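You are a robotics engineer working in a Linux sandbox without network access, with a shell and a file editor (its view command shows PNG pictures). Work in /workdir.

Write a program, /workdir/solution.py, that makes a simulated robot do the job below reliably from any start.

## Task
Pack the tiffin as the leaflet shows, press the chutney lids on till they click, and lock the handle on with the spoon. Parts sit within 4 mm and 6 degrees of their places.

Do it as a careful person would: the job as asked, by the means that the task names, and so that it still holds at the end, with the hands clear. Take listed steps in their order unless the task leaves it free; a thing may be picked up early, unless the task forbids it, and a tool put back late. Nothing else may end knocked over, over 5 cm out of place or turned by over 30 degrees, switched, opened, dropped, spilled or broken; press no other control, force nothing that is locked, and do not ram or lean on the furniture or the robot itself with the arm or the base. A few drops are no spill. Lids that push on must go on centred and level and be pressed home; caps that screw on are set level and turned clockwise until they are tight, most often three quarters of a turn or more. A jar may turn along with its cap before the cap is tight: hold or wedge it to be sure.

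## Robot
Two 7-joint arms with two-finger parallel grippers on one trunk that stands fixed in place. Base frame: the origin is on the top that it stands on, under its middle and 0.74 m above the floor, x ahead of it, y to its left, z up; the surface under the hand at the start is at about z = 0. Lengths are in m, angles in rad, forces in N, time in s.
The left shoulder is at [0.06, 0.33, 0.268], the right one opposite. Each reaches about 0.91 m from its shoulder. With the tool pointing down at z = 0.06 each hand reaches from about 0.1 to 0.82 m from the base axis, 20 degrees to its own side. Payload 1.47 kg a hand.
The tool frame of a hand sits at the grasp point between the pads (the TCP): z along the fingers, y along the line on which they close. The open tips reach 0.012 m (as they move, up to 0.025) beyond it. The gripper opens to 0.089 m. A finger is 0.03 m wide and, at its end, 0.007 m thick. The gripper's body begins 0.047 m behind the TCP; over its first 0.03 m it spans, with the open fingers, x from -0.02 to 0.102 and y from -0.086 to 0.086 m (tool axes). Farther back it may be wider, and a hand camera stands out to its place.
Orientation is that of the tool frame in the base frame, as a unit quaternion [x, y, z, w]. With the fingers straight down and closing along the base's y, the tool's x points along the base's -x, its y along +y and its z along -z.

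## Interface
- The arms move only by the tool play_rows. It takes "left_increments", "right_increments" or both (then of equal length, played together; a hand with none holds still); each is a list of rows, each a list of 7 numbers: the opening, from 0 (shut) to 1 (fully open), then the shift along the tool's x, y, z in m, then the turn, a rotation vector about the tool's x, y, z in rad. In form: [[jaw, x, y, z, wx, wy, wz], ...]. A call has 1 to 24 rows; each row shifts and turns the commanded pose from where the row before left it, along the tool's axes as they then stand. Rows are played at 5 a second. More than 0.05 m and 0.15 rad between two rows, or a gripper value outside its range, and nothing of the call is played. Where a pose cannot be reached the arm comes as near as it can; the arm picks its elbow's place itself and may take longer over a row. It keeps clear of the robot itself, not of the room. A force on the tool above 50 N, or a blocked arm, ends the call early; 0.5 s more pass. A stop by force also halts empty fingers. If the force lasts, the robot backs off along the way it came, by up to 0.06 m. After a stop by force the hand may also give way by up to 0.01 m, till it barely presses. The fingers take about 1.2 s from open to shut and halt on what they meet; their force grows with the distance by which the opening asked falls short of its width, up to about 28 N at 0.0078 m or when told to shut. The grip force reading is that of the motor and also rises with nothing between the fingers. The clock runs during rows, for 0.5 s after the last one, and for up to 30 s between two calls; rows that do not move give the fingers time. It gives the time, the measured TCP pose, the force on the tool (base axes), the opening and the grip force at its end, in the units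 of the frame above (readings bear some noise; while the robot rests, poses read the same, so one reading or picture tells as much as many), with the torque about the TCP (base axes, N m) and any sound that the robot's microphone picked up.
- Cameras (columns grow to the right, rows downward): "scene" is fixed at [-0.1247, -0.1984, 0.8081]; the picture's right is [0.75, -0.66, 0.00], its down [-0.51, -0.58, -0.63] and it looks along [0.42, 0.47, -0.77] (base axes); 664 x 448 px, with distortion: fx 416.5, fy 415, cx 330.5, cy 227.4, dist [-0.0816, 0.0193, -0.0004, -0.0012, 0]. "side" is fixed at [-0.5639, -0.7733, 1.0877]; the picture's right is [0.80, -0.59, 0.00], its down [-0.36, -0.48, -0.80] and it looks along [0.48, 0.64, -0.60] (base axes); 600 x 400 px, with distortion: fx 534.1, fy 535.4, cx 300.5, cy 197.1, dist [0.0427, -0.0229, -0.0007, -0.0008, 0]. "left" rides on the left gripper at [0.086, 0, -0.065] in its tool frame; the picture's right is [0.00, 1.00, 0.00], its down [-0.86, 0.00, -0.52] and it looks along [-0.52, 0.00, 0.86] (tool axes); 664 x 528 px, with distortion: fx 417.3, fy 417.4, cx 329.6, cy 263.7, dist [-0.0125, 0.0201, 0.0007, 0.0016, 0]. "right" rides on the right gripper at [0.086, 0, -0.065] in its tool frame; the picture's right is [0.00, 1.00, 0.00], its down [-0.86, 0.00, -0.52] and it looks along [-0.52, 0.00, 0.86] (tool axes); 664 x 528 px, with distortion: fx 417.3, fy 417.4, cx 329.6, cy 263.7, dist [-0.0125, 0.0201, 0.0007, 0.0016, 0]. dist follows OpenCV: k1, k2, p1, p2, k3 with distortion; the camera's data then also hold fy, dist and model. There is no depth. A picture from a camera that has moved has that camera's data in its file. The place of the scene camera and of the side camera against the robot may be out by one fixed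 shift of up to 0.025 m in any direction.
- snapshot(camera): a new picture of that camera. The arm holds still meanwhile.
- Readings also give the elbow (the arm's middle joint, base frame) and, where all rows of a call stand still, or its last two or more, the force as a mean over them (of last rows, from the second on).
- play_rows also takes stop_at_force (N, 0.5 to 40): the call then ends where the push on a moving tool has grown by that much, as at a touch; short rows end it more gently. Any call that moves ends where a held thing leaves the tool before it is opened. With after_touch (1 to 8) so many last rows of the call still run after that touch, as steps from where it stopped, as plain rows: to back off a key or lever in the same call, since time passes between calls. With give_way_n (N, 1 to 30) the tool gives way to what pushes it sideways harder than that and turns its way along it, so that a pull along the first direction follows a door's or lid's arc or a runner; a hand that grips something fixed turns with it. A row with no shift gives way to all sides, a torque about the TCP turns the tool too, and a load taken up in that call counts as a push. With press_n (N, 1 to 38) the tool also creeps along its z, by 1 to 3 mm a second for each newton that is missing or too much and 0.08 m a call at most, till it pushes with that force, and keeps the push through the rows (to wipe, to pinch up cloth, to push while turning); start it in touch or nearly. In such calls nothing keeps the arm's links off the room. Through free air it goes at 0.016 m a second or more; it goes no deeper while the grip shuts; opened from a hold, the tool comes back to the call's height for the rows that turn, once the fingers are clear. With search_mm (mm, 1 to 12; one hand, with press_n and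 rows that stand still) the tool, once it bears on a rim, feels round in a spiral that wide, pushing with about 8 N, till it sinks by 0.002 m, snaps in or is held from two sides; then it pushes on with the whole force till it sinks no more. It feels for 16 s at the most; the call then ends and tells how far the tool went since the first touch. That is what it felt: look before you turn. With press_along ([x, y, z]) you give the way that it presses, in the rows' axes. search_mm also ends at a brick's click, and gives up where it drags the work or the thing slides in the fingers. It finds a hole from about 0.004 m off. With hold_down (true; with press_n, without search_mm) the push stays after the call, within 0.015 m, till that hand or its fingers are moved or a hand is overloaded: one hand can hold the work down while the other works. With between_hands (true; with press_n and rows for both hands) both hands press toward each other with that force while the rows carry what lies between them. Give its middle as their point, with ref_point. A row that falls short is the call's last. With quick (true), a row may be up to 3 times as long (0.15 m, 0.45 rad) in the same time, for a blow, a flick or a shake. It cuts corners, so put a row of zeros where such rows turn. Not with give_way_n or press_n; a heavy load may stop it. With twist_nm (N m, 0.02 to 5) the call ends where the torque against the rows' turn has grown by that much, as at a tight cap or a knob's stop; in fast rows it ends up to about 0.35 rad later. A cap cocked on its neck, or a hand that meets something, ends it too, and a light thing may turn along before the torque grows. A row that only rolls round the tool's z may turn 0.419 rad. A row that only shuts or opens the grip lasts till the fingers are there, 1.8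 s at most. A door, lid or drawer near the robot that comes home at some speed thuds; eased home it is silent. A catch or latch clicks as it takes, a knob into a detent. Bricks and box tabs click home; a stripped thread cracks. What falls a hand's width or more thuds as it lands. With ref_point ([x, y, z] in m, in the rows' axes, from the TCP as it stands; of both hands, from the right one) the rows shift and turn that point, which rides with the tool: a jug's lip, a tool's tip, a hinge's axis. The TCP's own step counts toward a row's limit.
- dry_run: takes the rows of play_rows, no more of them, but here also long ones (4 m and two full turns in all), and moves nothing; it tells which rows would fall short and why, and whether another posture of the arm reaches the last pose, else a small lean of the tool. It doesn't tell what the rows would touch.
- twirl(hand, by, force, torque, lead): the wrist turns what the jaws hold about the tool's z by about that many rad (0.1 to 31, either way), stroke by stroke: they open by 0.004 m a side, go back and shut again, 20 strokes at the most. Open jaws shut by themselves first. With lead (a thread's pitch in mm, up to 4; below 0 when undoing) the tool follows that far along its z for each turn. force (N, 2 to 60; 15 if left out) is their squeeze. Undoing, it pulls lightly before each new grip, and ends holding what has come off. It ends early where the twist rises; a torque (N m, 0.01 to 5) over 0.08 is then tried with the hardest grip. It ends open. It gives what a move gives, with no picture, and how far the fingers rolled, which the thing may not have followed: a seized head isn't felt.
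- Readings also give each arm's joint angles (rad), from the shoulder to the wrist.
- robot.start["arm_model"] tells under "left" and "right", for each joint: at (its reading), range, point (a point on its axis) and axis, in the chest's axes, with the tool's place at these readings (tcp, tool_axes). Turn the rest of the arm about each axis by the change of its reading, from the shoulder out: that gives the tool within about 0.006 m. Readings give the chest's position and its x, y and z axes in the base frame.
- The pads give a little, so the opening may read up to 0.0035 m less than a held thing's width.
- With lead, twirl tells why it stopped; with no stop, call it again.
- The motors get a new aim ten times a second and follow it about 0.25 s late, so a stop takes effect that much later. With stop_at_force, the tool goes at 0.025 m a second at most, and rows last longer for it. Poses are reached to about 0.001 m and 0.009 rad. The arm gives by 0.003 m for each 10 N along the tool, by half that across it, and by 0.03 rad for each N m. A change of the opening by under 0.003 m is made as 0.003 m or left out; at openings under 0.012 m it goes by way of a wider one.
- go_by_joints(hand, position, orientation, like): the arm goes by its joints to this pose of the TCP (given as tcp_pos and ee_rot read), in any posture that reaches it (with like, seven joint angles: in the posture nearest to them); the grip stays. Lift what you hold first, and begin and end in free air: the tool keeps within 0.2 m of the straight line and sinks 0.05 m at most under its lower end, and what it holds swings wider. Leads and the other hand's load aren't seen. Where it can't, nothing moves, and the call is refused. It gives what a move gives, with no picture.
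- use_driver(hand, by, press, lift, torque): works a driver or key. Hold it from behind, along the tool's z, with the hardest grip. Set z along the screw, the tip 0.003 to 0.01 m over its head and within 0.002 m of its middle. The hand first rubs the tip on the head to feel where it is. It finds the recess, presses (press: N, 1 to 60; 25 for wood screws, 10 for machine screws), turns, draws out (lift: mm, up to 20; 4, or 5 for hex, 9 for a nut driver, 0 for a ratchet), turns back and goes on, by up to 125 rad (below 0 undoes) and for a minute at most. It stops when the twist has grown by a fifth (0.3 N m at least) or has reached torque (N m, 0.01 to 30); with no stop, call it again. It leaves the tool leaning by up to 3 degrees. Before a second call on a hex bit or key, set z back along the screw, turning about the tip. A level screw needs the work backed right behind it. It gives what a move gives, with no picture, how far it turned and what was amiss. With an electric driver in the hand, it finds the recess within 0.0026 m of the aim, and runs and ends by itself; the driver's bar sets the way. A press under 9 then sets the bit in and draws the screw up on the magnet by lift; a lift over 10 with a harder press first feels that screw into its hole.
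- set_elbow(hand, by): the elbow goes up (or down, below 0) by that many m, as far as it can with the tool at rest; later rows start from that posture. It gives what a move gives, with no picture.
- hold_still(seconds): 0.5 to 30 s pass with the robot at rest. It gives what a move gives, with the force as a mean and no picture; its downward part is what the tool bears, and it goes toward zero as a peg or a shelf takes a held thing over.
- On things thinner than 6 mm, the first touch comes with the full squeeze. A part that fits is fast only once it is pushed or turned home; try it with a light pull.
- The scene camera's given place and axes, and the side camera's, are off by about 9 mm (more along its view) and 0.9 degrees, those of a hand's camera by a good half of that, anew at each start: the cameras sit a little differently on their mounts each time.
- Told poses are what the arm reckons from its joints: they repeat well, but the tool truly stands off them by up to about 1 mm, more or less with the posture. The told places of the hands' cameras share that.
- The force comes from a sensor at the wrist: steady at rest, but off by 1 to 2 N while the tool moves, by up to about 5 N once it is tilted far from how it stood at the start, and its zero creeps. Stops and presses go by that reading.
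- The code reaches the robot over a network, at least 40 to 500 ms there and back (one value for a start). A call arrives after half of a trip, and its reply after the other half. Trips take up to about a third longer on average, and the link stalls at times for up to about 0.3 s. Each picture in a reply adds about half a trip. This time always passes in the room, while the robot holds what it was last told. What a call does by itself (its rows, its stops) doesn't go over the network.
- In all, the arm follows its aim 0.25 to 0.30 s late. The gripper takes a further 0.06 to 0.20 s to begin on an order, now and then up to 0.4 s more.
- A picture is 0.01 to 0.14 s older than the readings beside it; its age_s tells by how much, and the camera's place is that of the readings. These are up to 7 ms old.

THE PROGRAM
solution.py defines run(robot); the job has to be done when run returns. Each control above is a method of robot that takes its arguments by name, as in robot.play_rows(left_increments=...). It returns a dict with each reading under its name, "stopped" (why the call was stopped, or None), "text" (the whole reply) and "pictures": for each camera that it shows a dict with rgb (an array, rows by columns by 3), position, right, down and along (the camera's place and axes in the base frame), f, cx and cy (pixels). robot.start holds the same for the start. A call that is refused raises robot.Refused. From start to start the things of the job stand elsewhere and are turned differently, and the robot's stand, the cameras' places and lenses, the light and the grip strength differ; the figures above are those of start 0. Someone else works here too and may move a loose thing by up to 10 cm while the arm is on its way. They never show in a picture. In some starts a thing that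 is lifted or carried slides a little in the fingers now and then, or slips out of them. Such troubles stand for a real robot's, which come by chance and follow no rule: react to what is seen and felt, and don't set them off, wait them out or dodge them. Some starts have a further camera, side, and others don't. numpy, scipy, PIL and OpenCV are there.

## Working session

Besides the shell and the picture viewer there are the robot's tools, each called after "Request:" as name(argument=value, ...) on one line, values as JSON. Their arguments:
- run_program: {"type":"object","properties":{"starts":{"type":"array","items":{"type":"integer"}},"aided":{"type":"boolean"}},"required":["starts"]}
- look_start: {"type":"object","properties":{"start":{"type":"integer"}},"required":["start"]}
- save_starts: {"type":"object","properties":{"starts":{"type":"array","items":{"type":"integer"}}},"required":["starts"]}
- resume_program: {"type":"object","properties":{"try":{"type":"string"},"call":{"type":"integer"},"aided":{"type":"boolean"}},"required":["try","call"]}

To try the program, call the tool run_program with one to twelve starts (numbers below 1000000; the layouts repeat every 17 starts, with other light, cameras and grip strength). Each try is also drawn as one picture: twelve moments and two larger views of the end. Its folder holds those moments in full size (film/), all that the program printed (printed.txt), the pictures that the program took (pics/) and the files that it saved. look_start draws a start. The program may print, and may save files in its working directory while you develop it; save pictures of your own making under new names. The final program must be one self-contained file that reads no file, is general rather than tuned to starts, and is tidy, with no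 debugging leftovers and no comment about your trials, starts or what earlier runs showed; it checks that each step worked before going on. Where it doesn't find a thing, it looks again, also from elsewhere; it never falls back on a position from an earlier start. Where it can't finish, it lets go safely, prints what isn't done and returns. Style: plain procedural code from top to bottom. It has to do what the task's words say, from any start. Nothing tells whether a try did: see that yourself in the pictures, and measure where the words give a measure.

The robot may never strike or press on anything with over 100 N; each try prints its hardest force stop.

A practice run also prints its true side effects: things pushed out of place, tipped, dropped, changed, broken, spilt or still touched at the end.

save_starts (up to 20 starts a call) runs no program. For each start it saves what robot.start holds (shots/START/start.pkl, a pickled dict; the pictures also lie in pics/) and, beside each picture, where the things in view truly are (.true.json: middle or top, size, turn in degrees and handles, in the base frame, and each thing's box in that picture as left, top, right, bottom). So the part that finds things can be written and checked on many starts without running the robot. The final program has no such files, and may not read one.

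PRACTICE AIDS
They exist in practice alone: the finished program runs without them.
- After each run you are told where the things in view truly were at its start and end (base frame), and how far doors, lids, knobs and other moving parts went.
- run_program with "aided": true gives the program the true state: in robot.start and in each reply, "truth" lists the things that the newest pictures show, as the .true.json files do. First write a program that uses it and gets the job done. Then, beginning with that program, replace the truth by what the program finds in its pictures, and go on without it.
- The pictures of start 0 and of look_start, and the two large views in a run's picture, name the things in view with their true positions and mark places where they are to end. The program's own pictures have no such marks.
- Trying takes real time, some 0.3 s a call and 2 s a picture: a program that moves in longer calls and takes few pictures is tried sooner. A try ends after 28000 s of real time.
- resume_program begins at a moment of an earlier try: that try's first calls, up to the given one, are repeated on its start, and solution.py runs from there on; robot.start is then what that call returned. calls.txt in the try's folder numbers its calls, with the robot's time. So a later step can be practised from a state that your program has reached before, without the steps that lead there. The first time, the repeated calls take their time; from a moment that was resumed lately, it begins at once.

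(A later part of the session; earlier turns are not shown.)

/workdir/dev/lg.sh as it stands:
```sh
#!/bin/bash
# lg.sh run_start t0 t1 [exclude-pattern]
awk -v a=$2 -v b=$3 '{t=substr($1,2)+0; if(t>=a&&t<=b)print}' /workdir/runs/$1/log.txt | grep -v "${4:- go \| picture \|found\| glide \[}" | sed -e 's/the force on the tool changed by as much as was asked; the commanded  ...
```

```bash
cd /workdir; cat src/m0_head.py src/m7_parts.py src/m8_plan.py src/dbg.py
```

```text
"""Packs the cheela tiffin as its leaflet shows and locks the handle on with the spoon.

Poses are 4 x 4 matrices in the base frame. A part's frame sits in the middle of its
underside. The carrier's x axis runs through its two uprights, toward the spoon's bowl.
"""
import itertools

import cv2
import numpy as np
from numpy.linalg import inv as inverse
from scipy import ndimage
from scipy.optimize import least_squares
from scipy.spatial.transform import Rotation

HANDS = ("left", "right")
OTHER = {"left": "right", "right": "left"}
FULL_OPEN = 0.0888
MM = 0.001
DEG = np.pi / 180
STILL = [[0.0] * 6] * 3
state = {}


# ---------------------------------------------------------------- poses

def rot_y(angle):
    c, s = np.cos(angle), np.sin(angle)
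    return np.array([[c, 0, s], [0, 1, 0], [-s, 0, c]])


def rot_z(angle):
    c, s = np.cos(angle), np.sin(angle)
    return np.array([[c, -s, 0], [s, c, 0], [0, 0, 1]])


def frame(position, axes):
    result = np.eye(4)
    result[:3, :3], result[:3, 3] = axes, position
    return result


def at(x=0.0, y=0.0, z=0.0, yaw=0.0):
    return frame((x, y, z), rot_z(yaw))


def twist(six):
    """The pose given by a shift and a rotation vector."""
    return frame(six[:3], Rotation.from_rotvec(six[3:]).as_matrix())


def untwist(pose):
    return np.r_[pose[:3, 3], Rotation.from_matrix(pose[:3, :3]).as_rotvec()]


def moved(pose, points):
    return np.asarray(points) @ pose[:3, :3].T + pose[:3, 3]


def raised(pose, height):
    return at(z=height) @ pose


def yaw_of(pose):
    return np.arctan2(pose[1, 0], pose[0, 0])


def tilt_of(pose):
    return np.arccos(np.clip(pose[2, 2], -1, 1))


def apart(first, second):
    """Level distance between two poses."""
    return np.linalg.norm(first[:2, 3] - second[:2, 3])


def tool_down(x=0.0, y=0.0, z=0.0, heading=0.0, pitch=0.0):
    """A tool pose with the fingers down. The camera looks along heading; pitch swings the fingers that way."""
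    return frame((x, y, z), rot_z(heading) @ rot_y(np.pi - pitch))


# ---------------------------------------------------------------- the parts and their places

# In the leaflet's order: name, kind, tint, the part that it goes onto, and its place on that in mm.
LEAFLET = (
    ("carrier", "carrier", "steel", "carrier", (0, 0, 0)),
    ("lower tin", "two-part tin", "steel", "carrier", (0, 0, 4)),
    ("first roll", "roll", "yellow", "lower tin", (0, 19, 6)),
    ("second roll", "roll", "yellow", "lower tin", (0, -19, 6)),
    ("middle tin", "two-part tin", "steel", "carrier", (0, 0, 48)),
    ("red pot", "pot", "red", "middle tin", (0, 28.5, 6)),
    ("green pot", "pot", "green", "middle tin", (0, -28.5, 6)),
    ("red lid", "lid", "red", "red pot", (0, 0, 21)),
    ("green lid", "lid", "green", "green pot", (0, 0, 21)),
    ("upper tin", "four-part tin", "steel", "carrier", (0, 0, 92)),
    ("first laddu", "laddu", "orange", "upper tin", (22, 22, 6)),
    ("second laddu", "laddu", "orange", "upper tin", (-22, -22, 6)),
    ("third laddu", "laddu", "orange", "upper tin", (-22, 22, 6)),
    ("fourth laddu", "laddu", "orange", "upper tin", (22, -22, 6)),
    ("cover", "cover", "steel", "carrier", (0, 0, 136)),
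    ("handle", "handle", "steel", "carrier", (0, 0, 154)),
    ("spoon", "spoon", "steel", "carrier", (15.7, 0, 157.6)),
)
RESTS_AT = {"roll": 4 * MM, "laddu": 4 * MM, "spoon": 16 * MM}
FOOD = ("roll", "laddu")
VESSELS = ("two-part tin", "four-part tin", "cover")
UPRIGHT_TOP = 179 * MM
TOLERANCE = 4 * MM


def posts_of(kind, pose):
    """Upright cylinders (x, y, radius, top) that cover a part."""
    plan = SHAPES[kind]["plan"]
    if kind == "carrier":
        plan = np.vstack([plan, list(itertools.product((0.063, -0.063), (0.005, -0.005), [0.005], [UPRIGHT_TOP]))])
    return np.insert(moved(pose, plan[:, [0, 1, 3]]), 2, plan[:, 2], axis=1)


def known_parts(ignore=()):
    return [part for name, part in state["parts"].items() if name not in ignore and part["pose"] is not None]


def posts_of_things(ignore):
    return np.vstack([np.zeros((0, 4))] + [posts_of(part["kind"], part["pose"]) for part in known_parts(ignore)])


def claim_room():
    """Widens the strip of table in which the arms may go low, so that it takes in all the parts."""
    posts = posts_of_things(())
    state["room"]["clutter"] = min(state["room"]["clutter"], (posts[:, 1] - posts[:, 2]).min() - 0.13)


def part_balls(name, pose):
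    """Small balls that cover the underside and the upper edges of a part."""
    points = np.vstack([ring(max(radius * share - 4 * MM, MM), z)[::4 if radius * share > 0.05 else 12] + (x, y, 0)
                        for x, y, radius, top in state["parts"][name]["form"]["plan"]
                        for share, z in [(1, 4 * MM)] + [(0.5, 4 * MM)] * int(radius > 0.03) + [(1, top)] * int(top > 0.04)])
    return np.c_[moved(pose, points), np.full(len(points), 5 * MM)]


def gap_to_part(part, points):
    """How near some points come to a part. Room above it counts threefold."""
    x, y, z = moved(inverse(part["pose"]), points).T
    kind, plan, radius = part["kind"], part["form"]["plan"], np.hypot(x, y)
    above = 3 * (z - part["form"]["top"])
    if kind in VESSELS:
        gaps = [(abs(radius - 58.5 * MM) - 1.5 * MM, above), (abs(abs(x) - 64 * MM) - 4 * MM, abs(y) - 12 * MM, above)]
        dividers = {"two-part tin": [y], "four-part tin": [x, y], "cover": []}[kind]
        gaps += [(abs(across) - MM, radius - 57 * MM, 3 * (z - 24.5 * MM)) for across in dividers]
    elif kind == "laddu":
        gaps = [(np.hypot(radius, np.maximum(z - 14.5 * MM, 0)) - 16.3 * MM,)]
    elif kind == "roll":
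        gaps = [(np.hypot(y, np.maximum(z - 8.5 * MM, 0)) - 14 * MM, abs(x) - 42 * MM)]
    else:
        gaps = [(np.hypot(x - post[0], y - post[1]) - post[2], 3 * (z - post[3])) for post in plan]
    if kind == "carrier":
        gaps.append((abs(abs(x) - 63 * MM) - 1.5 * MM, abs(y) - 9 * MM, z - UPRIGHT_TOP))
    return min(np.max(sides, axis=0).min() for sides in gaps)


def overlaps(kind, pose, others):
    """Whether a part in this pose would share its room with one of the others."""
    mine, low = posts_of(kind, pose), pose[2, 3]
    for other in others:
        posts = posts_of(other["kind"], other["pose"])
        reach = mine[:, None, 2] + posts[:, 2] - np.linalg.norm(mine[:, None, :2] - posts[:, :2], axis=2)
        if reach.max() > 12 * MM and abs(low - other["pose"][2, 3]) < 0.03:
            return True
    return False


def find_parts(pictures):
    """Gives each missing part the best sighting that is left for it, the plainest first; True once none is missing."""
    parts, room = state["parts"].values(), state["room"]
    looks = [(part["kind"], part["tint"]) for part in parts]
    box = (0.03, room["front"], room["left"] - 1.1, room["left"])
    sightings = [(score, pose, look) for look in dict.fromkeys(looks)
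                 for score, pose in detect(*look, pictures, box, RESTS_AT.get(look[0], 0), looks.count(look) + 3)]
    for score, pose, look in sorted(sightings, key=lambda sighting: -sighting[0]):
        wanting = [part for part in parts if part["pose"] is None and (part["kind"], part["tint"]) == look]
        if wanting and score > 0.42 and not overlaps(look[0], pose, known_parts()):
            wanting[0]["pose"] = pose
            note("found", wanting[0]["name"], round(score, 2), pose[:3, 3], round(yaw_of(pose) / DEG, 1), level=2)  #DBG
    return len(known_parts()) == len(parts)


def seat_of(part):
    return state["parts"][part["host"]]["pose"] @ part["place"]


def goal_of(part):
    """Where a part is to lie: on its seat, corrected halfway for how its tin sits in the carrier."""
    host = state["parts"][part["host"]]
    return at(*(seat_of(host) - host["pose"])[:2, 3] / 2 * (host["kind"] in VESSELS)) @ seat_of(part)


def landing_of(part):
    """Where a part is let go: at its goal, but a roll further out, which leaves room for a finger by the divider."""
    return seat_of(part) @ at(y=np.sign(part["place"][1, 3]) * 3.2 * MM) if part["kind"] == "roll" else goal_of(part)


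def offset_of(part):
    """The level way from a packed part to its goal; for a lid, that of its pot."""
    part = state["parts"][part["host"]] if part["kind"] == "lid" else part
    return (goal_of(part) - part["pose"])[:2, 3]


def top_vessel():
    """The tin or cover that was last put into the carrier, or else the carrier."""
    return [part for part in state["parts"].values() if part["packed"] and part["kind"] in VESSELS + ("carrier",)][-1]


def open_parts():
    """The packed parts that no tin covers yet."""
    names = list(state["parts"])
    return [state["parts"][name] for name in names[names.index(top_vessel()["name"]) + 1:] if state["parts"][name]["packed"]]


def relocate(part, pose):
    """Notes a part's new pose; what is packed onto it goes along."""
    change, part["pose"] = pose @ inverse(part["pose"]), pose
    for other in state["parts"].values():
        if other["packed"] and other["host"] == part["name"] and other is not part:
            relocate(other, change @ other["pose"])


# ---------------------------------------------------------------- choosing grips

def grip(tools, wide, tight, width, loose, lowest=0.0):
    """How a kind of part is handled (lengths in mm).

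    tools: tool poses in the part's frame; wide, tight, loose: the openings with which it is approached, held
    and let go; width: what the jaws read on it; lowest: how high the dividers keep the TCP over its seat.
    """
    return {"tools": tools, "wide": wide * MM, "tight": tight * MM, "width": width * MM, "loose": loose * MM,
            "lowest": lowest * MM}


def rim_grips(height):
    return [at(yaw=turn * DEG) @ tool_down(0, 57.35 * MM, height * MM, heading)
            for turn in (0, 15, -15, 30, -30, 50, -50) for heading in (0, np.pi)]


def middle_grips(height, shifts, pitch=0):
    """Grips across a part's middle, shifted along the pads, and pitched about the fingertips."""
    return [tool_down(0, 0, (height - 24) * MM, 0, pitch * DEG) @ at(shift * MM, 0, -24 * MM) for shift in shifts]


BOWL = at(73 * MM, 0, 4.5 * MM)
GRIPS = {
    "two-part tin": grip(rim_grips(53), 25, 0, 4.4, 16),
    "four-part tin": grip(rim_grips(53), 25, 0, 4.4, 16),
    "cover": grip(rim_grips(35.5), 22, 0, 4.4, 14),
    "handle": grip([tool_down(0, 0, 56 * MM, np.pi / 2)], 36, 0, 13.6, 26),
    "spoon": grip([BOWL @ tool_down(heading=np.pi, pitch=pitch * DEG) @ at(-along * MM, 0, -depth * MM)
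                   for pitch, along, depth in ((18, 0, 16), (35, 0, 16), (18, 11.5, 22))], 42, 18, 27.6, 36),
    "roll": grip(middle_grips(30.5, (0, 8, -4, -8, 16)), 42, 25.2, 24.6, 30, lowest=36.7),
    "laddu": grip(middle_grips(36, (8, -8, 10, -10)), 48, 30, 30.7, 36, lowest=44.2),
    "packed laddu": grip(middle_grips(44.2, (6, -6, 10, -10)), 32.3, 27, 27, 32.3),
    "packed pot": grip(middle_grips(44.5, (-2, 2)), 44, 34.5, 38.8, 44),
    "pot": grip(middle_grips(38, (-2, 2)) + middle_grips(39, (-5, 0), 12) + middle_grips(41, (-6, -3), 28),
                54, 34.5, 38.3, 44),
    "lid": grip(middle_grips(26.5, (-3, 3)) + middle_grips(27, (-7, -3), 12) + middle_grips(27.5, (-12, -11), 28),
                58, 38, 44.8, 50),
}
SPOON_RUN = 0.152
# The middle of the pads, and how far (mm, degrees) a held part may lie off its planned pose about that.
PINCH = at(z=0.015)
PLAY_IN_GRIP = {"tin": (2, 1, 1, 1, 2, 1), "laddu": (2, 1, 1, 0, 0, 0), "roll": (2, 1, 1, 0, 2, 1), "pot": (2, 1, 0.7, 0.3, 1, 0),
                "lid": (2, 1, 0.7, 0.3, 1, 0), "spoon": (0.6, 0.3, 0.2, 0.3, 1, 1)}
SLIDE_IN_GRIP = (0.8, 0.2, 3.5, 0.4, 2.5, 0.2)
HOPS = [MM * radius * np.array([np.cos(angle), np.sin(angle)]) for radius, count in ((0, 1), (0.8, 5), (1.5, 9), (2.2, 9))
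        for angle in np.arange(count) * 4 * np.pi / count]


def slab(x_from, x_to, y_from, y_to, z):
    """Points 3 mm apart or less all over a level rectangle that is given in mm."""
    sides = [np.linspace(low, high, int((high - low) / 3) + 2) for low, high in ((x_from, x_to), (y_from, y_to))]
    return np.array(list(itertools.product(*sides, [z]))) * MM


def grips_of(part):
    return GRIPS.get("packed " * part["packed"] + part["kind"], GRIPS[part["kind"]])


def hand_points(opening):
    """Points all over the underside of the gripper and its camera, in the tool frame."""
    half, tip = opening / 2 / MM, tip_reach(opening) / MM
    links = slab(-9, 9, half + 14, half + 50, tip)
    links[:, 2] -= np.interp(links[:, 1] / MM - half, (13, 19.5, 33, 50), (33, 43, 55, 72)) * MM
    corners = np.array(list(itertools.product((-15, 15), [half + 7], tip - np.arange(0, 45, 3)))) * MM
    finger = np.vstack([slab(-15, 15, half, half + 7, tip), slab(-9, 9, half + 7, half + 13, tip - 8), corners, links])
    return np.vstack([finger, finger * (1, -1, 1), slab(-23, 32, -51, 51, -47), slab(72, 106, -12, 12, -65),
                      slab(32, 72, -5, 5, -80), slab(-55, -23, -16, 16, -80), ring(45, -100) * MM])


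def crowding(points, ignore):
    """A cost for how tight it is for a hand whose underside has these points; infinite if it does not fit."""
    near = [part for part in known_parts(ignore) if np.linalg.norm(part["pose"][:2, 3] - points[0, :2]) < 0.25]
    gap = min([gap_to_part(part, points) for part in near] + [0.02])
    if min(gap, points[:, 2].min()) < 0.7 * MM:
        return np.inf
    room = state["room"]
    covered = sample(np.float32(~room["bare"]), (points[:, :2] - ROOM_BOX[::2]) / ROOM_STEP)
    unsure = (points[:, 2] < 0.02) * 3 + (points[:, 1] < room["clutter"] + 0.13) * (points[:, 2] < 0.19)
    return 0.004 / gap + (covered * unsure).sum() / 400


def turns_of(part, step):
    """The turns about its own upright after which a part is the same; a round part turns in steps."""
    return [at(yaw=yaw) for yaw in np.arange(0, 2 * np.pi - 0.01, part["form"]["period"] or step)]


def drop_of(part, tool):
    """How far over its seat a part has to be let go."""
    return max(grips_of(part)["lowest"] - tool[2, 3], 0)


def way_in(part, tool, seat, final):
    """The poses of a part from where it sets out for a seat to where it is let go."""
    if not final:
        return [raised(seat, 0.06), seat]
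    if part["kind"] == "spoon":
        return [seat @ at(SPOON_RUN + 0.004, 0, 0.015), seat @ at(SPOON_RUN), seat]
    return [raised(seat, UPRIGHT_TOP + 0.012 - seat[2, 3]), raised(seat, drop_of(part, tool))]


def pick_options(part, tool):
    """Ways (cost, turn of the part, tool poses) to take a part with a grip; under a shoulder it is not lifted high."""
    points, options, spoon = hand_points(grips_of(part)["wide"]), [], state["parts"]["spoon"]
    if part["kind"] == "lid" and gap_to_part(spoon, moved(part["pose"], ring(22 * MM, 0))) < 0:
        return options
    lifts = [(0.06, 0.5), (max(0.06, UPRIGHT_TOP + 0.012 - part["pose"][2, 3]), 0)]
    shoulders = np.array([(*place, 0.125) for place in SHOULDER.values()])
    if gap_between(part_balls(part["name"], raised(part["pose"], lifts[1][0])), shoulders) < 0:
        lifts.pop()
    for turn in turns_of(part, 15 * DEG):
        low = part["pose"] @ turn @ tool
        cost = crowding(moved(low, points), (part["name"],))
        if part["packed"] and part["kind"] == "laddu":
            cost += 400 * abs(low[:3, 0] @ (seat_of(part) - part["pose"])[:3, 3])
        options += [(cost + more, turn, [raised(low, lift), low]) for lift, more in lifts]
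    return options


def place_options(part, tool, seat, final):
    """Ways (cost, turn of the seat, tool poses) to set a part down with a grip."""
    points, options = hand_points(grips_of(part)["width" if part["kind"] == "roll" else "loose"]), []
    for turn in turns_of(part, (3 if final else 15) * DEG):
        tools = [pose @ tool for pose in way_in(part, tool, seat @ turn, final)]
        cost = 0 if part["kind"] == "spoon" else crowding(moved(tools[-1], points), (part["name"],))
        options.append((cost, turn, tools))
    return options


def best_approach(hand, stance, options, tool_balls, ignore, limit):
    """The cheapest option that an arm can do for less than limit: (cost, turn, first posture)."""
    around = surroundings(hand, ignore, state["parked"][OTHER[hand]])
    best = (np.inf, None, None)
    for cost, turn, tools in sorted(options, key=lambda option: option[0]):
        if cost >= min(limit, best[0]):
            break
        for effort, joints in postures(hand, stance, tools, tool_balls, (around[0], around[1][:0])):
            if cost + effort < best[0] and clearance(hand, joints, tool_balls, around) > 4 * MM:
                best = (cost + effort, turn, joints)
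    return best


def preference(hand, stance):
    return 0.3 * (hand != state["at work"]) + 1.5 * (stance != STANCES[0])


def make_plan(part, seat, final=True):
    """The hand and the grip with which a part is best taken to a seat; the cost is infinite if there is none."""
    style, name, best = grips_of(part), part["name"], {"cost": np.inf}
    for index, tool in enumerate(style["tools"]):
        picks, places = pick_options(part, tool), place_options(part, tool, seat, final)
        laden = np.vstack([hand_balls(style["width"]), part_balls(name, inverse(tool))])
        for stance, hand in itertools.product(STANCES, HANDS):
            cost = 0.25 * (index // 2) + preference(hand, stance)
            place = best_approach(hand, stance, places, laden, (name,), best["cost"] - cost)
            pick = best_approach(hand, stance, picks, hand_balls(style["wide"]), (), min(99, best["cost"]) - cost - place[0])
            if cost + place[0] + pick[0] < best["cost"]:
                best = dict(style, cost=cost + place[0] + pick[0], hand=hand, tool=tool, laden=laden, spot=None if final else seat,
                            pick_turn=pick[1], over_part=pick[2], seat_turn=place[1], over_seat=place[2])
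    return best


def touches_of(part, deed):
    """The opening and the tool poses (cost, pose) with which the fingers get at a part.

    To push a roll they straddle the tin's wall. Otherwise they bear shut on its top; if it is packed, on its middle.
    """
    if deed == "push":
        along, side = moved(inverse(seat_of(part)), part["pose"][:3, 3])[0], np.sign(part["place"][1, 3])
        return 24 * MM, [(0, seat_of(part) @ tool_down(along, side * 45 * MM, 34 * MM, heading)) for heading in (0, np.pi)]
    return 0, [(0.1 * (pitch + abs(aside)), part["pose"] @ tool_down(0, 0, part["form"]["top"], heading * DEG, pitch * DEG)
                @ at(shift * MM, aside * MM, -tip_reach(0)))
               for pitch, shift in ((0, 0), (12, -15)) for aside in ([0] if part["packed"] else [0, 10, -10, 20, -20])
               for heading in range(0, 360, 6)]


def plan_touch(part, deed, way=None):
    """The hand, the tool pose and the posture over it with which a part is best pressed, pushed, or dragged a level way."""
    (opening, touches), best = touches_of(part, deed), {"cost": np.inf}
    ignore = [part["name"]] + [part["host"]] * (part["packed"] and (part["kind"] == "lid" or deed == "push"))
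    points = hand_points(opening)
    options = [(cost + crowding(moved(low, points), ignore), low, [raised(low, UPRIGHT_TOP + 0.04 - low[2, 3]), low])
               for cost, low in touches]
    for stance, hand in itertools.product(STANCES, HANDS):
        bias = 2 * preference(hand, stance)
        cost, low, joints = best_approach(hand, stance, options, hand_balls(opening), (), best["cost"] - bias)
        if cost + bias < best["cost"]:
            best = {"cost": cost + bias, "hand": hand, "deed": deed, "wide": opening, "low": low, "way": way,
                    "over_part": joints, "spot": None}
    return best


def plan_setting_right(part):
    """A plan for a packed part that is not seated. A lid that will not click is put on anew."""
    if part["kind"] == "roll":
        along, outward = moved(inverse(goal_of(part)), part["pose"][:3, 3])[:2] * np.sign(part["place"][1, 3])
        plan = plan_touch(part, "push") if abs(along) < outward < 10 * MM and part["tries"] % 3 else {"cost": np.inf}
        return plan if plan["cost"] < np.inf else plan_touch(part, "drag", offset_of(part))
    if part["kind"] == "lid" and (part["fast"] or part["tries"] <= 3):
        return plan_touch(part, "drag" if part["fast"] else "press", offset_of(part))
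    return make_plan(part, landing_of(part))


def gaps_round(part, pose):
    """How much room a part in some pose has toward each of the other parts."""
    level = posts_of(part["kind"], pose)[:, [0, 1, 3, 2]] * (1, 1, 0, 1)
    return np.array([gap_between(level, posts_of(other["kind"], other["pose"])[:, [0, 1, 3, 2]] * (1, 1, 0, 1))
                     for other in known_parts((part["name"],))])


def bare_round(part, pose):
    """How much bare table there is round a part in some pose."""
    posts = posts_of(part["kind"], pose)
    return (sample(state["room"]["free"], (posts[:, :2] - ROOM_BOX[::2]) / ROOM_STEP) - posts[:, 2]).min()


def plan_drawing_out(part):
    """A plan that draws a part out from between or under others, to where the fingers can get round it."""
    least, merits = np.minimum(gaps_round(part, part["pose"]) - MM, 2 * MM), []
    for length, angle in itertools.product((0.01, 0.02, 0.035, 0.05), np.arange(0, 360, 15) * DEG):
        way = length * np.array([np.cos(angle), np.sin(angle)])
        gaps = [gaps_round(part, at(*way * share) @ part["pose"]) for share in (0.1, 0.3, 0.6, 1)]
        if np.all(gaps > least) and gaps[-1].min() > least.min() + 5 * MM:
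            bare = 0 if part["kind"] in FOOD else min(bare_round(part, at(*way) @ part["pose"]), 0.01)
            merits.append((min(gaps[-1].min(), 0.02) + 0.5 * bare - 0.1 * length, way))
    return plan_touch(part, "drag", max(merits, key=lambda merit: merit[0])[1]) if merits else {"cost": np.inf}


def plan_relay(part):
    """A plan that sets a part down on a free spot from which it can be taken to its seat."""
    handy, tried, best = at(0.4, state["parts"]["carrier"]["pose"][1, 3] / 2), [part["pose"]], {"cost": np.inf}
    spots = [at(x, y, 0, yaw) for x in np.arange(0.2, 0.5, 0.04) for y in np.arange(-0.2, 0.45, 0.04)
             for yaw in np.arange(0, part["form"]["period"] + 0.01, np.pi / 4)]
    for spot in sorted(spots, key=lambda spot: apart(spot, handy)):
        if bare_round(part, spot) < 0.015 or gaps_round(part, spot).min() < 0.015:
            continue
        if any(apart(spot, other) < 0.05 and abs(yaw_of(spot) - yaw_of(other)) < 0.1 for other in tried):
            continue
        tried.append(spot)
        onward = make_plan(dict(part, pose=spot), landing_of(part))["cost"]
        plan = make_plan(part, spot, final=False) if onward < best["cost"] else best
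        if plan["cost"] + onward < best["cost"]:
            best = dict(plan, cost=plan["cost"] + onward)
        if len(tried) >= (4 if best["cost"] < np.inf else 30):
            break
    return best


def choose_plan(part):
    """The next thing to do about a part that is not seated.

    A packed one is pressed or shifted. For a loose one that cannot be taken straight to its seat, one just
    like it is taken; failing that, it is first set down somewhere better, or drawn out into the open.
    """
    if part["packed"]:
        return plan_setting_right(part)
    plan = make_plan(part, landing_of(part))
    for twin in known_parts((part["name"],)):
        if plan["cost"] == np.inf and not twin["packed"] and (twin["kind"], twin["tint"]) == (part["kind"], part["tint"]):
            part["pose"], twin["pose"] = twin["pose"], part["pose"]
            plan = make_plan(part, landing_of(part))
    if plan["cost"] == np.inf or len(state["refused"]) > 8:
        plan = min(plan, plan_relay(part), key=lambda choice: choice["cost"])
    return plan_drawing_out(part) if plan["cost"] == np.inf and part["kind"] in FOOD + ("lid",) else plan


import pickle,time
np.set_printoptions(precision=4,suppress=True,linewidth=200)
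def note(*a,level=1):
    t=state['now'].get('time_s',0) if 'now' in state else 0
    if level<0 or state.get('offline'):print(f'[{t:.0f}]',*a)
    if not state.get('offline'):
        with open('log.txt','a') as f:print(f'[{t:.1f}]',['!','',' '][max(level,0)],*a,file=f)
def keep(raw,reply,hand,tag=''):
    n=state['count']=state.get('count',-1)+1
    state['truth']=reply.get('truth')
    pickle.dump(dict(raw=raw,truth=reply.get('truth'),hand=hand,opening=opening_now(hand),tool=tool_now(hand),aim=state['aim'][hand],joints={h:joints_now(h) for h in HANDS},tag=tag,mount=state['mount'],bias=state['bias'],balance=state['balance'],room=state.get('room'),parts={n:{k:v for k,v in q.items() if k!='form'} for n,q in state.get('parts',{}).items()},calls=state.get('calls'),jaw=state.get('jaw'),parked=state.get('parked'),aims=state['aim']),open(f'p{n:03d}.pkl','wb'))
    note('picture',n,hand,tag,level=2)
KNOWN=('every row','time_s','left_','right_','chest','head pan','left joints allow','right joints allow')
def odd_lines(name,reply):
    state['calls']=state.get('calls',0)+1
    state['truth']=reply.get('truth') or state.get('truth')
    for o in reply.get('truth') or []:
        if o['name'].startswith(('tiffin carrier','mint','tomato')):
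            c=np.array(o['centre']);k=state.setdefault('last',{});d=c-k.setdefault(o['name'],c)
            if np.abs(d).max()>0.0015:
                k[o['name']]=c
                if abs(d[2])<0.002 and c[2]<0.1:note('SHOVED',o['name'],(d*1000).round(),name)
    for l in reply.get('text','').splitlines():
        if l.strip() and not l.startswith(KNOWN) and name!='snapshot':note('said',name,l[:300])
TRUE_NAME={'carrier':'tiffin carrier','two-part tin':'two-part','four-part tin':'four-part','cover':'shallow','handle':'carrying','spoon':'locking','roll':'cheela roll','laddu':'laddu','lid':'chutney pot lid'}
def truth_of(part,pose):
    n=TRUE_NAME.get(part['kind']) or {'red':'tomato','green':'mint'}[part['tint']]
    T=[o for o in state.get('truth') or [] if o['name'].startswith(n)]
    return min(T,key=lambda o:np.linalg.norm(np.array(o['centre'])-moved(pose,(0,0,o['size'][2]/2))),default=None)
def off_truth(part,pose):
    o=truth_of(part,pose)
    if o is None:return None
    per=part['form']['period']/DEG
    d=(moved(inverse(pose),o['centre'])-(0,0,o['size'][2]/2))*1000
    if abs(d).max()>45 and part['name']=='red lid':return None
    return f"{d.round(1)} y{((o['yaw']-yaw_of(pose)/DEG+per/2)%per-per/2) if per else 0:.1f} t{o['tilt']}/{tilt_of(pose)/DEG:.0f}"
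def true_in_carrier(part):
    c=state['parts']['carrier'];o=truth_of(c,c['pose'])
    if o is None:return None
    if part['name']=='red lid' and part['packed']:part=state['parts']['red pot']
    y=yaw_of(c['pose'])/DEG;T=at(*o['centre'][:2],0,(y+(o['yaw']-y+90)%180-90)*DEG);q=part;P=np.eye(4)
    while q is not c:P=q['place']@P;q=state['parts'][q['host']]
    return off_truth(part,T@P)
def restore(robot,f):
    d=pickle.loads(f) if isinstance(f,bytes) else pickle.load(open(f,'rb'))
    state.update({"robot": robot, "now": dict(robot.start), "refused": [], "at work": d['hand'], "measured by": d['hand'], "mount": d['mount'], "bias": d.get('bias') or dict.fromkeys(HANDS,np.zeros(2)), "balance": d['balance'],"jaw": {h:v*(FULL_OPEN if max(d['jaw'].values())>0.09 else 1) for h,v in d['jaw'].items()}, "heard": [], "chance": np.random.default_rng(0),'aim':d['aims'],'room':d['room'],'parked':d['parked'],'truth':d['truth'],'calls':d['calls'],'parts':{n:dict({'fast':q.get('clicked') or q.get('home') or q['kind']!='lid','lost':False,'tries':0,'misses':0},**{k:v for k,v in q.items() if k!='play'},form=SHAPES[q['kind']]) for n,q in d['parts'].items()}})
    state['room']['free']=np.float32(ndimage.distance_transform_edt(state['room']['bare']) * ROOM_STEP)
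    for n,k,t,h,p in LEAFLET:state['parts'][n]['place']=at(*np.multiply(p,MM))
def final_check():
    T=(call('snapshot',camera='scene').get('truth') or [])
    state['truth']=T;c=state['parts']['carrier'];o=truth_of(c,c['pose'])
    if o is None:return
    y=yaw_of(c['pose'])/DEG;C=at(*o['centre'][:2],0,(y+(o['yaw']-y+90)%180-90)*DEG);out=[]
    for part in list(state['parts'].values())[1:]:
        q=part;P=np.eye(4)
        while q is not c:P=q['place']@P;q=state['parts'][q['host']]
        o=truth_of(part,C@P)
        if o is None or part['name']=='red lid':continue
        d=(moved(inverse(C@P),o['centre'])-(0,0,o['size'][2]/2))*1000;per=part['form']['period']/DEG
        w=((o['yaw']-yaw_of(C)/DEG+90)%180-90) if per else 0
        out.append(f"{part['name'].split()[-1][:3]}{np.linalg.norm(d):.1f}"+(f"/y{w:.0f}" if abs(w)>2.5 else '')+(f"/t{o['tilt']}" if o['tilt']>2 else ''))
    print('END',' '.join(out))
def summary():
    final_check()
    L=open('log.txt').read()
    print({k:L.count(k) for k in ('refused','FAILED','search','leant','left the tool','fall short','thud','SHOVED','lowered',' plan ') if k in L})
if 'run' in globals():
    real_run=run
    def run(robot):
        try:real_run(robot)
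        except StopIteration:pass
        summary()
```

```bash
cd /workdir; dev/lg.sh 057_start60 580 765 | head -70
```

```text
[583.2] route left 0 1
[584.6] route left 0 1
[585.8] route left 0 1
[590.9] hold middle tin 0.67 0.67 off grip [ 0.5 -0. 0.5 -3.9 -13.6 -14.9] slid [ 0.6 0.3 -0.5 2.6 -0.2 1.9] true [ 0. -0.4 -1.2] y-0.6 t0/0 0.0044
[590.9] track carrier 0.74 moved [-0.2 0. 0. 0. -0. -1. ] true [ 0.7 -0.8 -0. ] y-0.5 t0/0 hold middle tin
[610.4] REBASE [-0.5 -0.8 1.9]
[627.3] REBASE [0.1 2.1 0.7]
[637.8] said play_rows stopped in row 20 (left hand): FORCE
[637.8] glide stop [ 0.1 -0.4 4.3] [-0.5 0.1 -0.1]
[637.8] lowered middle tin [0. 0.] 0.4 at [-0.1 -0.4] lead [-0.2 -0. -0.3] [-0.5 0.1 -0.1] [-0.06, -0.04, -0.04]
[638.9] hold middle tin 0.31 0.31 off grip [ 0.5 -0. 0.5 -3.9 -13.6 -14.9] slid [0.5 0.1 0.2 0.8 0.6 1.3] true [ 0.6 0.2 -1. ] y-0.5 t0/0 0.0044
[647.9] hold middle tin 0.67 0.67 off grip [ 0.5 -0. 0.5 -3.9 -13.6 -14.9] slid [ 0.3 0.3 -0.4 2.3 0.3 1.8] true [-0.7 -0.4 -1.4] y-0.6 t0/0 0.0044
[647.9] track carrier 0.73 moved [-0.3 0.4 0. -0. -0. -8.3] true [-0.1 -0.1 -0. ] y-0.1 t0/0 hold middle tin
[667.4] REBASE [0.9 0.1 1.8]
[684.4] REBASE [-1.9 0.9 0.8]
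[694.6] said play_rows stopped in row 19 (left hand): FORCE
[694.6] glide stop [ 0.3 -0.2 4. ] [-0.3 0.1 0.3]
[694.6] lowered middle tin [0. 0.] 0.4 at [ 0.2 -0.4] lead [-0.1 -0.2 -0. ] [-0.3 0.1 0.3] [-0.05, -0.04, -0.03]
[695.7] hold middle tin 0.3 0.3 off grip [ 0.5 -0. 0.5 -3.9 -13.6 -14.9] slid [ 0.3 0.1 -0.2 -0.8 -2. -0.1] true [-0.2 0.3 -1. ] y-0.5 t0/0 0.0044
[703.9] ! FAILED middle tin [ -0.5 0.3 -44.5] y-0.6 t0/0
[703.9] route left 0 3
[720.5] said play_rows stopped in row 15 (left hand): FORCE
[720.5] glide stop [ 0.2 -0.5 3.1] [-0.4 0.6 -0.6]
[725.2] route left 0 1
[729.8] route left 0 1
[735.4] track middle tin 0.21 moved [ 0.8 7.4 0. -0. 0. 2.1] true [ -1.3 -7.1 -44.5] y-0.7 t0/0 inspect
[735.4] track carrier 0.65 moved [-0.4 0.4 -0. 0. 0. -6.4] true [-0.1 -0.1 -0. ] y-0.2 t0/0 inspect
[735.4] track lower tin 0.95 moved [ 0.1 -0. 0.2 0. 0. -2.7] true [ 0.3 0. -1.5] y-0.0 t0/0 inspect
[735.4] track first roll 0.75 moved [-0.1 -0. 0. -0. 0. 0.8] true [ 0.2 0.8 -1.5] y0.1 t0/0 inspect
[735.4] track second roll 0.74 moved [0. 0.1 0. 0. 0. 0.9] true [ 0.6 -1.1 -1.5] y0.5 t0/0 inspect
[735.4] route left 0 1
[739.6] route left 0 1
[744.4] route left 0 1
[750.5] ! search middle tin 0 0.87 [0.1677 0.4559 0.0009] [ 0.3 0.1 -0.9] y0.2 t0/0
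[750.5] ! middle tin l seen [-27.9 375.8] true [ 0. 0. -44.] y0.0 t0/0
[750.5] plan middle tin 3.7 left [-1.4174 -0.8945 0.5848 3.0027 0.5324 1.0124 -1.7846] [ 1.1374 -0.4953 -0. 2.4601 -0. 1.1767 -2.4544] False
[753.1] route left 0 1
[759.4] route left 0 1
[762.6] route left 0 1
[763.8] route left 0 1
```

```bash
cd /workdir; grep -n " seen \|FAILED" runs/057_start60/log.txt | cut -c1-140 | head -20; dev/lg.sh 057_start64 580 700 | head -50
```

```text
171:[298.2] ! lower tin r seen [-0.4  0.1] true [0. 0. 0.] y0.0 t0/0
218:[378.1] ! first roll r seen [0.4 1.4] true [-0.5  2.1  0. ] y0.0 t0/0
264:[452.1] ! second roll r seen [ 0.1 -2.8] true [-0.5 -3.   0. ] y-0.0 t0/0
286:[492.8] ! second roll r seen [-0.1  0.1] true [-0.3 -0.   0. ] y0.0 t0/0
309:[539.2] ! first roll r seen [0.3 0. ] true [-0.6  1.1  0. ] y1.0 t0/0
398:[703.9] ! FAILED middle tin [ -0.5   0.3 -44.5] y-0.6 t0/0
428:[750.5] ! middle tin l seen [-27.9 375.8] true [  0.   0. -44.] y0.0 t0/0
502:[898.5] ! FAILED middle tin [ -0.1  -0.1 -44.5] y-0.2 t0/0
532:[944.9] ! middle tin l seen [-31.3 375.3] true [  0.   0. -44.] y1.0 t0/0
589:[1044.9] ! middle tin l seen [-0.9 -0.3] true [ 0.  0. -0.] y1.0 t0/0
633:[1121.3] ! red pot l seen [ 0.3 -1.2] true [-0.1 -1.4  0. ] y0.0 t0/0
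678:[1193.2] ! green pot l seen [ 0.3 -1.4] true [ 0.9 -1.6  0. ] y0.0 t0/0
773:[1311.0] ! red lid r seen [ 0.5 -2.4] true [-0.2 -2.4  0. ] y0.0 t0/0
801:[1352.5] ! red lid r seen [-0.2 -4.2] true [-1.3 -4.3  0. ] y0.0 t0/0
827:[1392.4] ! red lid r seen [-0.4  0.1] true [-1.  -0.4  0. ] y0.0 t0/0
872:[1460.9] ! green lid r seen [ 0.4 -0.5] true [ 1.  -0.6  1. ] y0.0 t0/0
901:[1502.5] ! green lid r seen [-0.5 -2.2] true [-0.2 -2.6 -0. ] y0.0 t0/0
926:[1542.0] ! green lid r seen [-0.2 -0.2] true [ 0.   0.4 -0. ] y0.0 t0/0
986:[1650.7] ! upper tin l seen [-0.7 -0. ] true [0. 0. 0.] y0.0 t0/0
1055:[1770.1] ! first laddu l seen [-1.9 -0.7] true [-1.4  0.6 -1.5] y0.0 t35/0
[585.7] route left 0 1
[590.8] route left 0 1
[596.9] track carrier 0.7 moved [ 0.1 0.2 1.1 -0. -0. 2.3] true [-0.9 0.1 0.2] y0.2 t0/0 inspect
[596.9] track lower tin 0.97 moved [-0. 0. 0.4 -0. -0. -4.9] true [-1.4 -0.2 -0.7] y0.1 t0/0 inspect
[596.9] track first roll 0.73 moved [-0. -0.3 0. 0. -0. 4.8] true [-0.6 0.6 -0.7] y0.7 t0/0 inspect
[596.9] track second roll 0.79 moved [-0.1 0.1 0. -0. 0. 1.9] true [-1. -0.6 -0.7] y-0.3 t0/0 inspect
[596.9] plan middle tin 0.8 left [-0.8319 -0.8076 -0. 2.6513 0. 1.2979 -2.5106] [ 0.8343 -0.6578 -0. 2.5686 0. 1.2308 -2.153 ] False
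[600.1] route left 0 1
[602.7] route left 0 1
[613.8] track middle tin 0.05 moved [ 2.8 9.9 0. -0. -0. 6.2] true [59.3 0.3 -1.2] y-0.2 t0/0 pick middle tin
[620.9] route left 0 1
[625.0] route left 0 1
[631.1] track middle tin 0.22 moved [ 0.6 -3.2 0. 0. 0. 14.5] true [ -1.4 4.3 -44.3] y-0.7 t0/0 inspect
[631.1] track carrier 0.69 moved [-0. -0.1 -0.1 -0. -0. -0.2] true [-0.9 0.2 0.3] y0.2 t0/0 inspect
[631.1] track lower tin 0.97 moved [ 0. 0.1 0.2 -0. -0. -0.8] true [-1.4 -0.2 -0.7] y0.2 t0/0 inspect
[631.1] track first roll 0.72 moved [-0.1 -0. 0. 0. 0. -7.4] true [-0.5 0.5 -0.7] y1.2 t0/0 inspect
[631.1] track second roll 0.79 moved [ 0. 0. 0. -0. 0. -0.1] true [-1. -0.6 -0.7] y-0.2 t0/0 inspect
[631.1] route left 0 1
[635.9] route left 0 1
[640.8] route left 0 1
[648.0] ! search middle tin 0 0.92 [0.1746 0.4585 0.0008] [ 0.6 -1.3 -0.8] y0.3 t0/0
[648.0] ! middle tin l seen [ 24.9 -291.8] true [ 0.2 1. -44. ] y0.0 t0/0
[648.0] plan middle tin 3.0 left [ 1.481 0.3036 -2.2701 2.6067 -2.8041 -0.7628 -2.7406] [ 2.5767 0.367 -2.0206 2.137 -2.7865 -1.1928 -2.5949] False
[648.0] route left 0 3
[660.5] route left 0 1
[662.7] route left 0 1
[663.9] route left 0 1
[665.1] route left 0 1
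[668.5] track middle tin 0.88 moved [-0.8 1.1 -0. 0. 0. -2.3] true [ 0.1 0.2 -0.8] y0.4 t0/0 pick middle tin
[673.7] pick miss [-0.1 0.3 -0.1]
[677.6] grip 0.0 0.0044 23.5 [ 0.1 -0.3 0. ]
[683.0] route left 0 1
[684.1] route left 0 1
[685.3] route left 0 1
[686.5] route left 0 1
[690.7] hold middle tin 0.73 0.73 off grip [-0.4 -0.1 -0.6 2.5 -4.2 -3.6] slid [-0.4 0.1 0.1 -4.1 -3.2 -0.9] true [ 0. -1.1 -1.1] y-0.8 t0/0 0.0044
[690.7] track carrier 0.59 moved [-0.4 0.5 0. 0. -0. -9. ] true [-0.5 -0.3 0.3] y0.7 t0/0 hold middle tin
```

```bash
cd /workdir; for r in 057_start60 057_start61 057_start63 057_start64; do echo $r; grep -A1 "lowered \(lower tin\|middle tin\|upper tin\|cover\|handle\)" <(grep -v "picture" runs/$r/log.txt) | grep "hold" | sed 's/  */ /g' | cut -c1-190; done
```

```text
057_start60
[278.2] hold lower tin 0.77 0.77 off grip [-0.1 1.3 -0. 8.8 7.8 1.3] slid [ 0.3 -0.2 -0. 0.5 0.4 -0.1] true [ 0.3 -1.5 -1.8] y0.2 t0/0 0.0044
[638.9] hold middle tin 0.31 0.31 off grip [ 0.5 -0. 0.5 -3.9 -13.6 -14.9] slid [0.5 0.1 0.2 0.8 0.6 1.3] true [ 0.6 0.2 -1. ] y-0.5 t0/0 0.0044
[695.7] hold middle tin 0.3 0.3 off grip [ 0.5 -0. 0.5 -3.9 -13.6 -14.9] slid [ 0.3 0.1 -0.2 -0.8 -2. -0.1] true [-0.2 0.3 -1. ] y-0.5 t0/0 0.0044
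[835.1] hold middle tin 0.28 0.28 off grip [ 0.3 -0.1 1. -3.9 -10.6 -15.8] slid [0.3 0.2 0.6 0.2 6.2 1.6] true [-0.4 -0.7 -0.7] y-1.3 t0/0 0.0044
[890.5] hold middle tin 0.3 0.3 off grip [ 0.3 -0.1 1. -3.9 -10.6 -15.8] slid [0.4 0.2 0.1 2.3 0.7 3.3] true [-0.3 -0.5 -0.3] y-1.3 t0/0 0.0044
[1027.1] hold middle tin 0.79 0.8 off grip [ 2.3 -0.7 -1. -4.7 -17. 25.3] slid [-0. 0. 0.1 0.1 -2.7 0. ] true [-0. -0.2 -0.9] y1.3 t0/0 0.0044
[1634.9] hold upper tin 0.77 0.77 off grip [ 1.4 -0.4 -1.9 5. -0.9 3.8] slid [-0.3 -0.2 -0.4 -0.7 -2.1 -3.5] true [ 0.4 0.1 -1.2] y0.3 t0/0 0.0044
[2779.9] hold cover 0.42 0.51 off grip [ 0.8 -0.1 -0.5 6.5 -2.6 5.3] slid [ 0.7 0.4 -1.6 13.7 -4.3 -4.5] true [ 0.6 -1.6 2.2] y1.0 t2/0 0.0048
[2851.2] hold handle 0.47 0.47 off grip [-0.4 -0.1 0.7 8.6 3.8 0.2] slid [-0.3 -0.1 -0.3 2.8 1.1 -0.3] true [-0. 0.6 0.9] y-0.2 t0/0 0.0136
057_start61
[365.6] hold lower tin 0.71 0.71 off grip [ 1.7 -0.2 -0.9 9.2 -13.8 18.7] slid [-0.1 0.1 0.1 0.2 4.7 -1.5] true [ 0.1 0.4 -0.8] y0.8 t0/0 0.0043
[812.7] hold middle tin 0.77 0.77 off grip [ 1.3 -0.2 -0.6 1.2 -9.7 18.1] slid [ 0.4 -0.1 -0.4 4.3 1.9 -0.4] true [-0.3 -0.3 0.1] y0.5 t0/0 0.0043
[1350.2] hold upper tin 0.8 0.8 off grip [ 1.2 -0.3 -1.6 7.1 -1.8 12.4] slid [-0.1 -0.2 -0.1 1.6 4. 1.8] true [-0.5 -0.5 -0.4] y0.6 t0/0 0.0043
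[2187.2] hold cover 0.63 0.64 off grip [-0.8 -0.1 -0.1 9.8 -0.4 -1.4] slid [ 0. 0.1 -0.1 8.6 -3.2 0.1] true [-0.5 -0. -0.5] y-0.5 t1/0 0.0043
[2198.2] hold cover 0.62 0.62 off grip [-0.8 -0.1 -0.1 9.8 -0.4 -1.4] slid [-0.2 0. -0.2 13.7 -1.7 -0.1] true [-0.6 -0.1 -1.3] y-0.4 t1/0 0.0043
[2209.8] hold cover 0.64 0.65 off grip [-0.8 -0.1 -0.1 9.8 -0.4 -1.4] slid [ 0. 0.1 -0.3 11.3 -3.8 -1.5] true [-0.2 0.2 -1. ] y-0.4 t1/0 0.0043
[2222.2] hold cover 0.59 0.59 off grip [-0.8 -0.1 -0.1 9.8 -0.4 -1.4] slid [-0.1 0.1 -0.2 -7.1 -3.6 0.3] true [-0.7 -0.7 -0.2] y-0.4 t0/0 0.0043
[2301.3] hold handle 0.46 0.47 off grip [-0. 0.3 0.4 8.2 5.1 0.9] slid [ 0.2 0.3 0.1 1.6 2.1 -0.7] true [-0.7 -0.5 -0.5] y0.6 t0/0 0.0136
057_start63
[296.2] hold lower tin 0.82 0.82 off grip [ 0.7 -0.4 -1. 5.5 -8.5 -1.3] slid [ 0.1 -0.1 -0.2 -0.6 -0.4 -0.6] true [-0.3 -0.3 -1.2] y-0.2 t0/0 0.0044
[655.2] hold middle tin 0.81 0.82 off grip [ 0.8 -0.1 -0.4 -4.5 -11.8 6.5] slid [-0.3 -0.1 -0.2 4.6 -4.3 -0.2] true [ 0.4 -0.3 -0.7] y-0.2 t0/0 0.0044
[664.1] hold middle tin 0.82 0.82 off grip [ 0.8 -0.1 -0.4 -4.5 -11.8 6.5] slid [-0.1 -0.1 -0.3 1.4 -0.7 -0.3] true [ 0. -0.4 -1.2] y-0.0 t0/0 0.0044
[675.1] hold middle tin 0.83 0.83 off grip [ 0.8 -0.1 -0.4 -4.5 -11.8 6.5] slid [-0.5 -0. -0.1 8.7 -2.1 -0.5] true [ 0.7 -0.3 -0.4] y-0.1 t0/0 0.0044
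[1200.9] hold upper tin 0.77 0.77 off grip [ 0.5 -0.5 -0.9 3. 2.2 12.6] slid [-0. -0.1 -0.5 1. -1. 3.2] true [ 0.2 -0.9 -0.1] y1.0 t0/0 0.0044
[1209.1] hold upper tin 0.77 0.76 off grip [ 0.5 -0.5 -0.9 3. 2.2 12.6] slid [-0. -0. -0.6 1.9 -1.2 1.7] true [ 0.6 -0.9 -0.4] y1.1 t0/0 0.0044
[1219.9] hold upper tin 0.77 0.77 off grip [ 0.5 -0.5 -0.9 3. 2.2 12.6] slid [ 0.1 -0. -0.2 2. -1. 2.4] true [-0.1 -0.3 -0.6] y1.0 t0/0 0.0044
[2118.9] hold cover 0.58 0.58 off grip [-0. -0.6 0. -2.4 2.3 9.1] slid [-0.1 -0.1 -0.1 -4.8 -2.2 0.8] true [-0.1 -0.6 -0.2] y0.2 t0/0 0.0044
[2188.8] hold handle 0.51 0.51 off grip [ 0.1 -0.4 0.5 8.1 2.3 1.6] slid [-0.3 0. -0.1 1.5 -3.5 1. ] true [-0.3 -0.2 0. ] y0.3 t0/0 0.0137
057_start64
[301.8] hold lower tin 0.75 0.74 off grip [ 0.8 0.1 -1.2 2.6 -3.5 7. ] slid [-0.1 -0.2 0. -2.4 -1.3 -0.1] true [-0.4 -0.5 -1. ] y0.4 t0/0 0.0044
[738.9] hold middle tin 0.71 0.71 off grip [-0.4 -0.1 -0.6 2.5 -4.2 -3.6] slid [-0.5 0.1 0.1 -0.4 -2.7 -0.5] true [ 0.2 -0.6 -0.9] y-0.8 t0/0 0.0044
[1294.6] hold upper tin 0.73 0.74 off grip [ -2.1 0.3 0.5 -5. 23.6 -17. ] slid [-0.5 0.1 -0.2 1.2 -7.3 -0.3] true [-0.7 -0.3 -0.6] y-0.5 t0/0 0.0044
[2292.0] hold cover 0.49 0.49 off grip [-0.7 0. -0. 2.5 -0.3 0.2] slid [ 0.5 0. 0.4 -4.2 0.9 0. ] true [-0.5 -0.4 -0.9] y-0.4 t0/0 0.0044
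[2369.2] hold handle 0.45 0.46 off grip [-0.2 0.8 -0.3 14.3 0.5 -1.3] slid [ 0.1 0.2 0.3 -2.8 3.1 -1.1] true [ 0.1 -0.3 -0.8] y0.5 t0/0 0.0136
```

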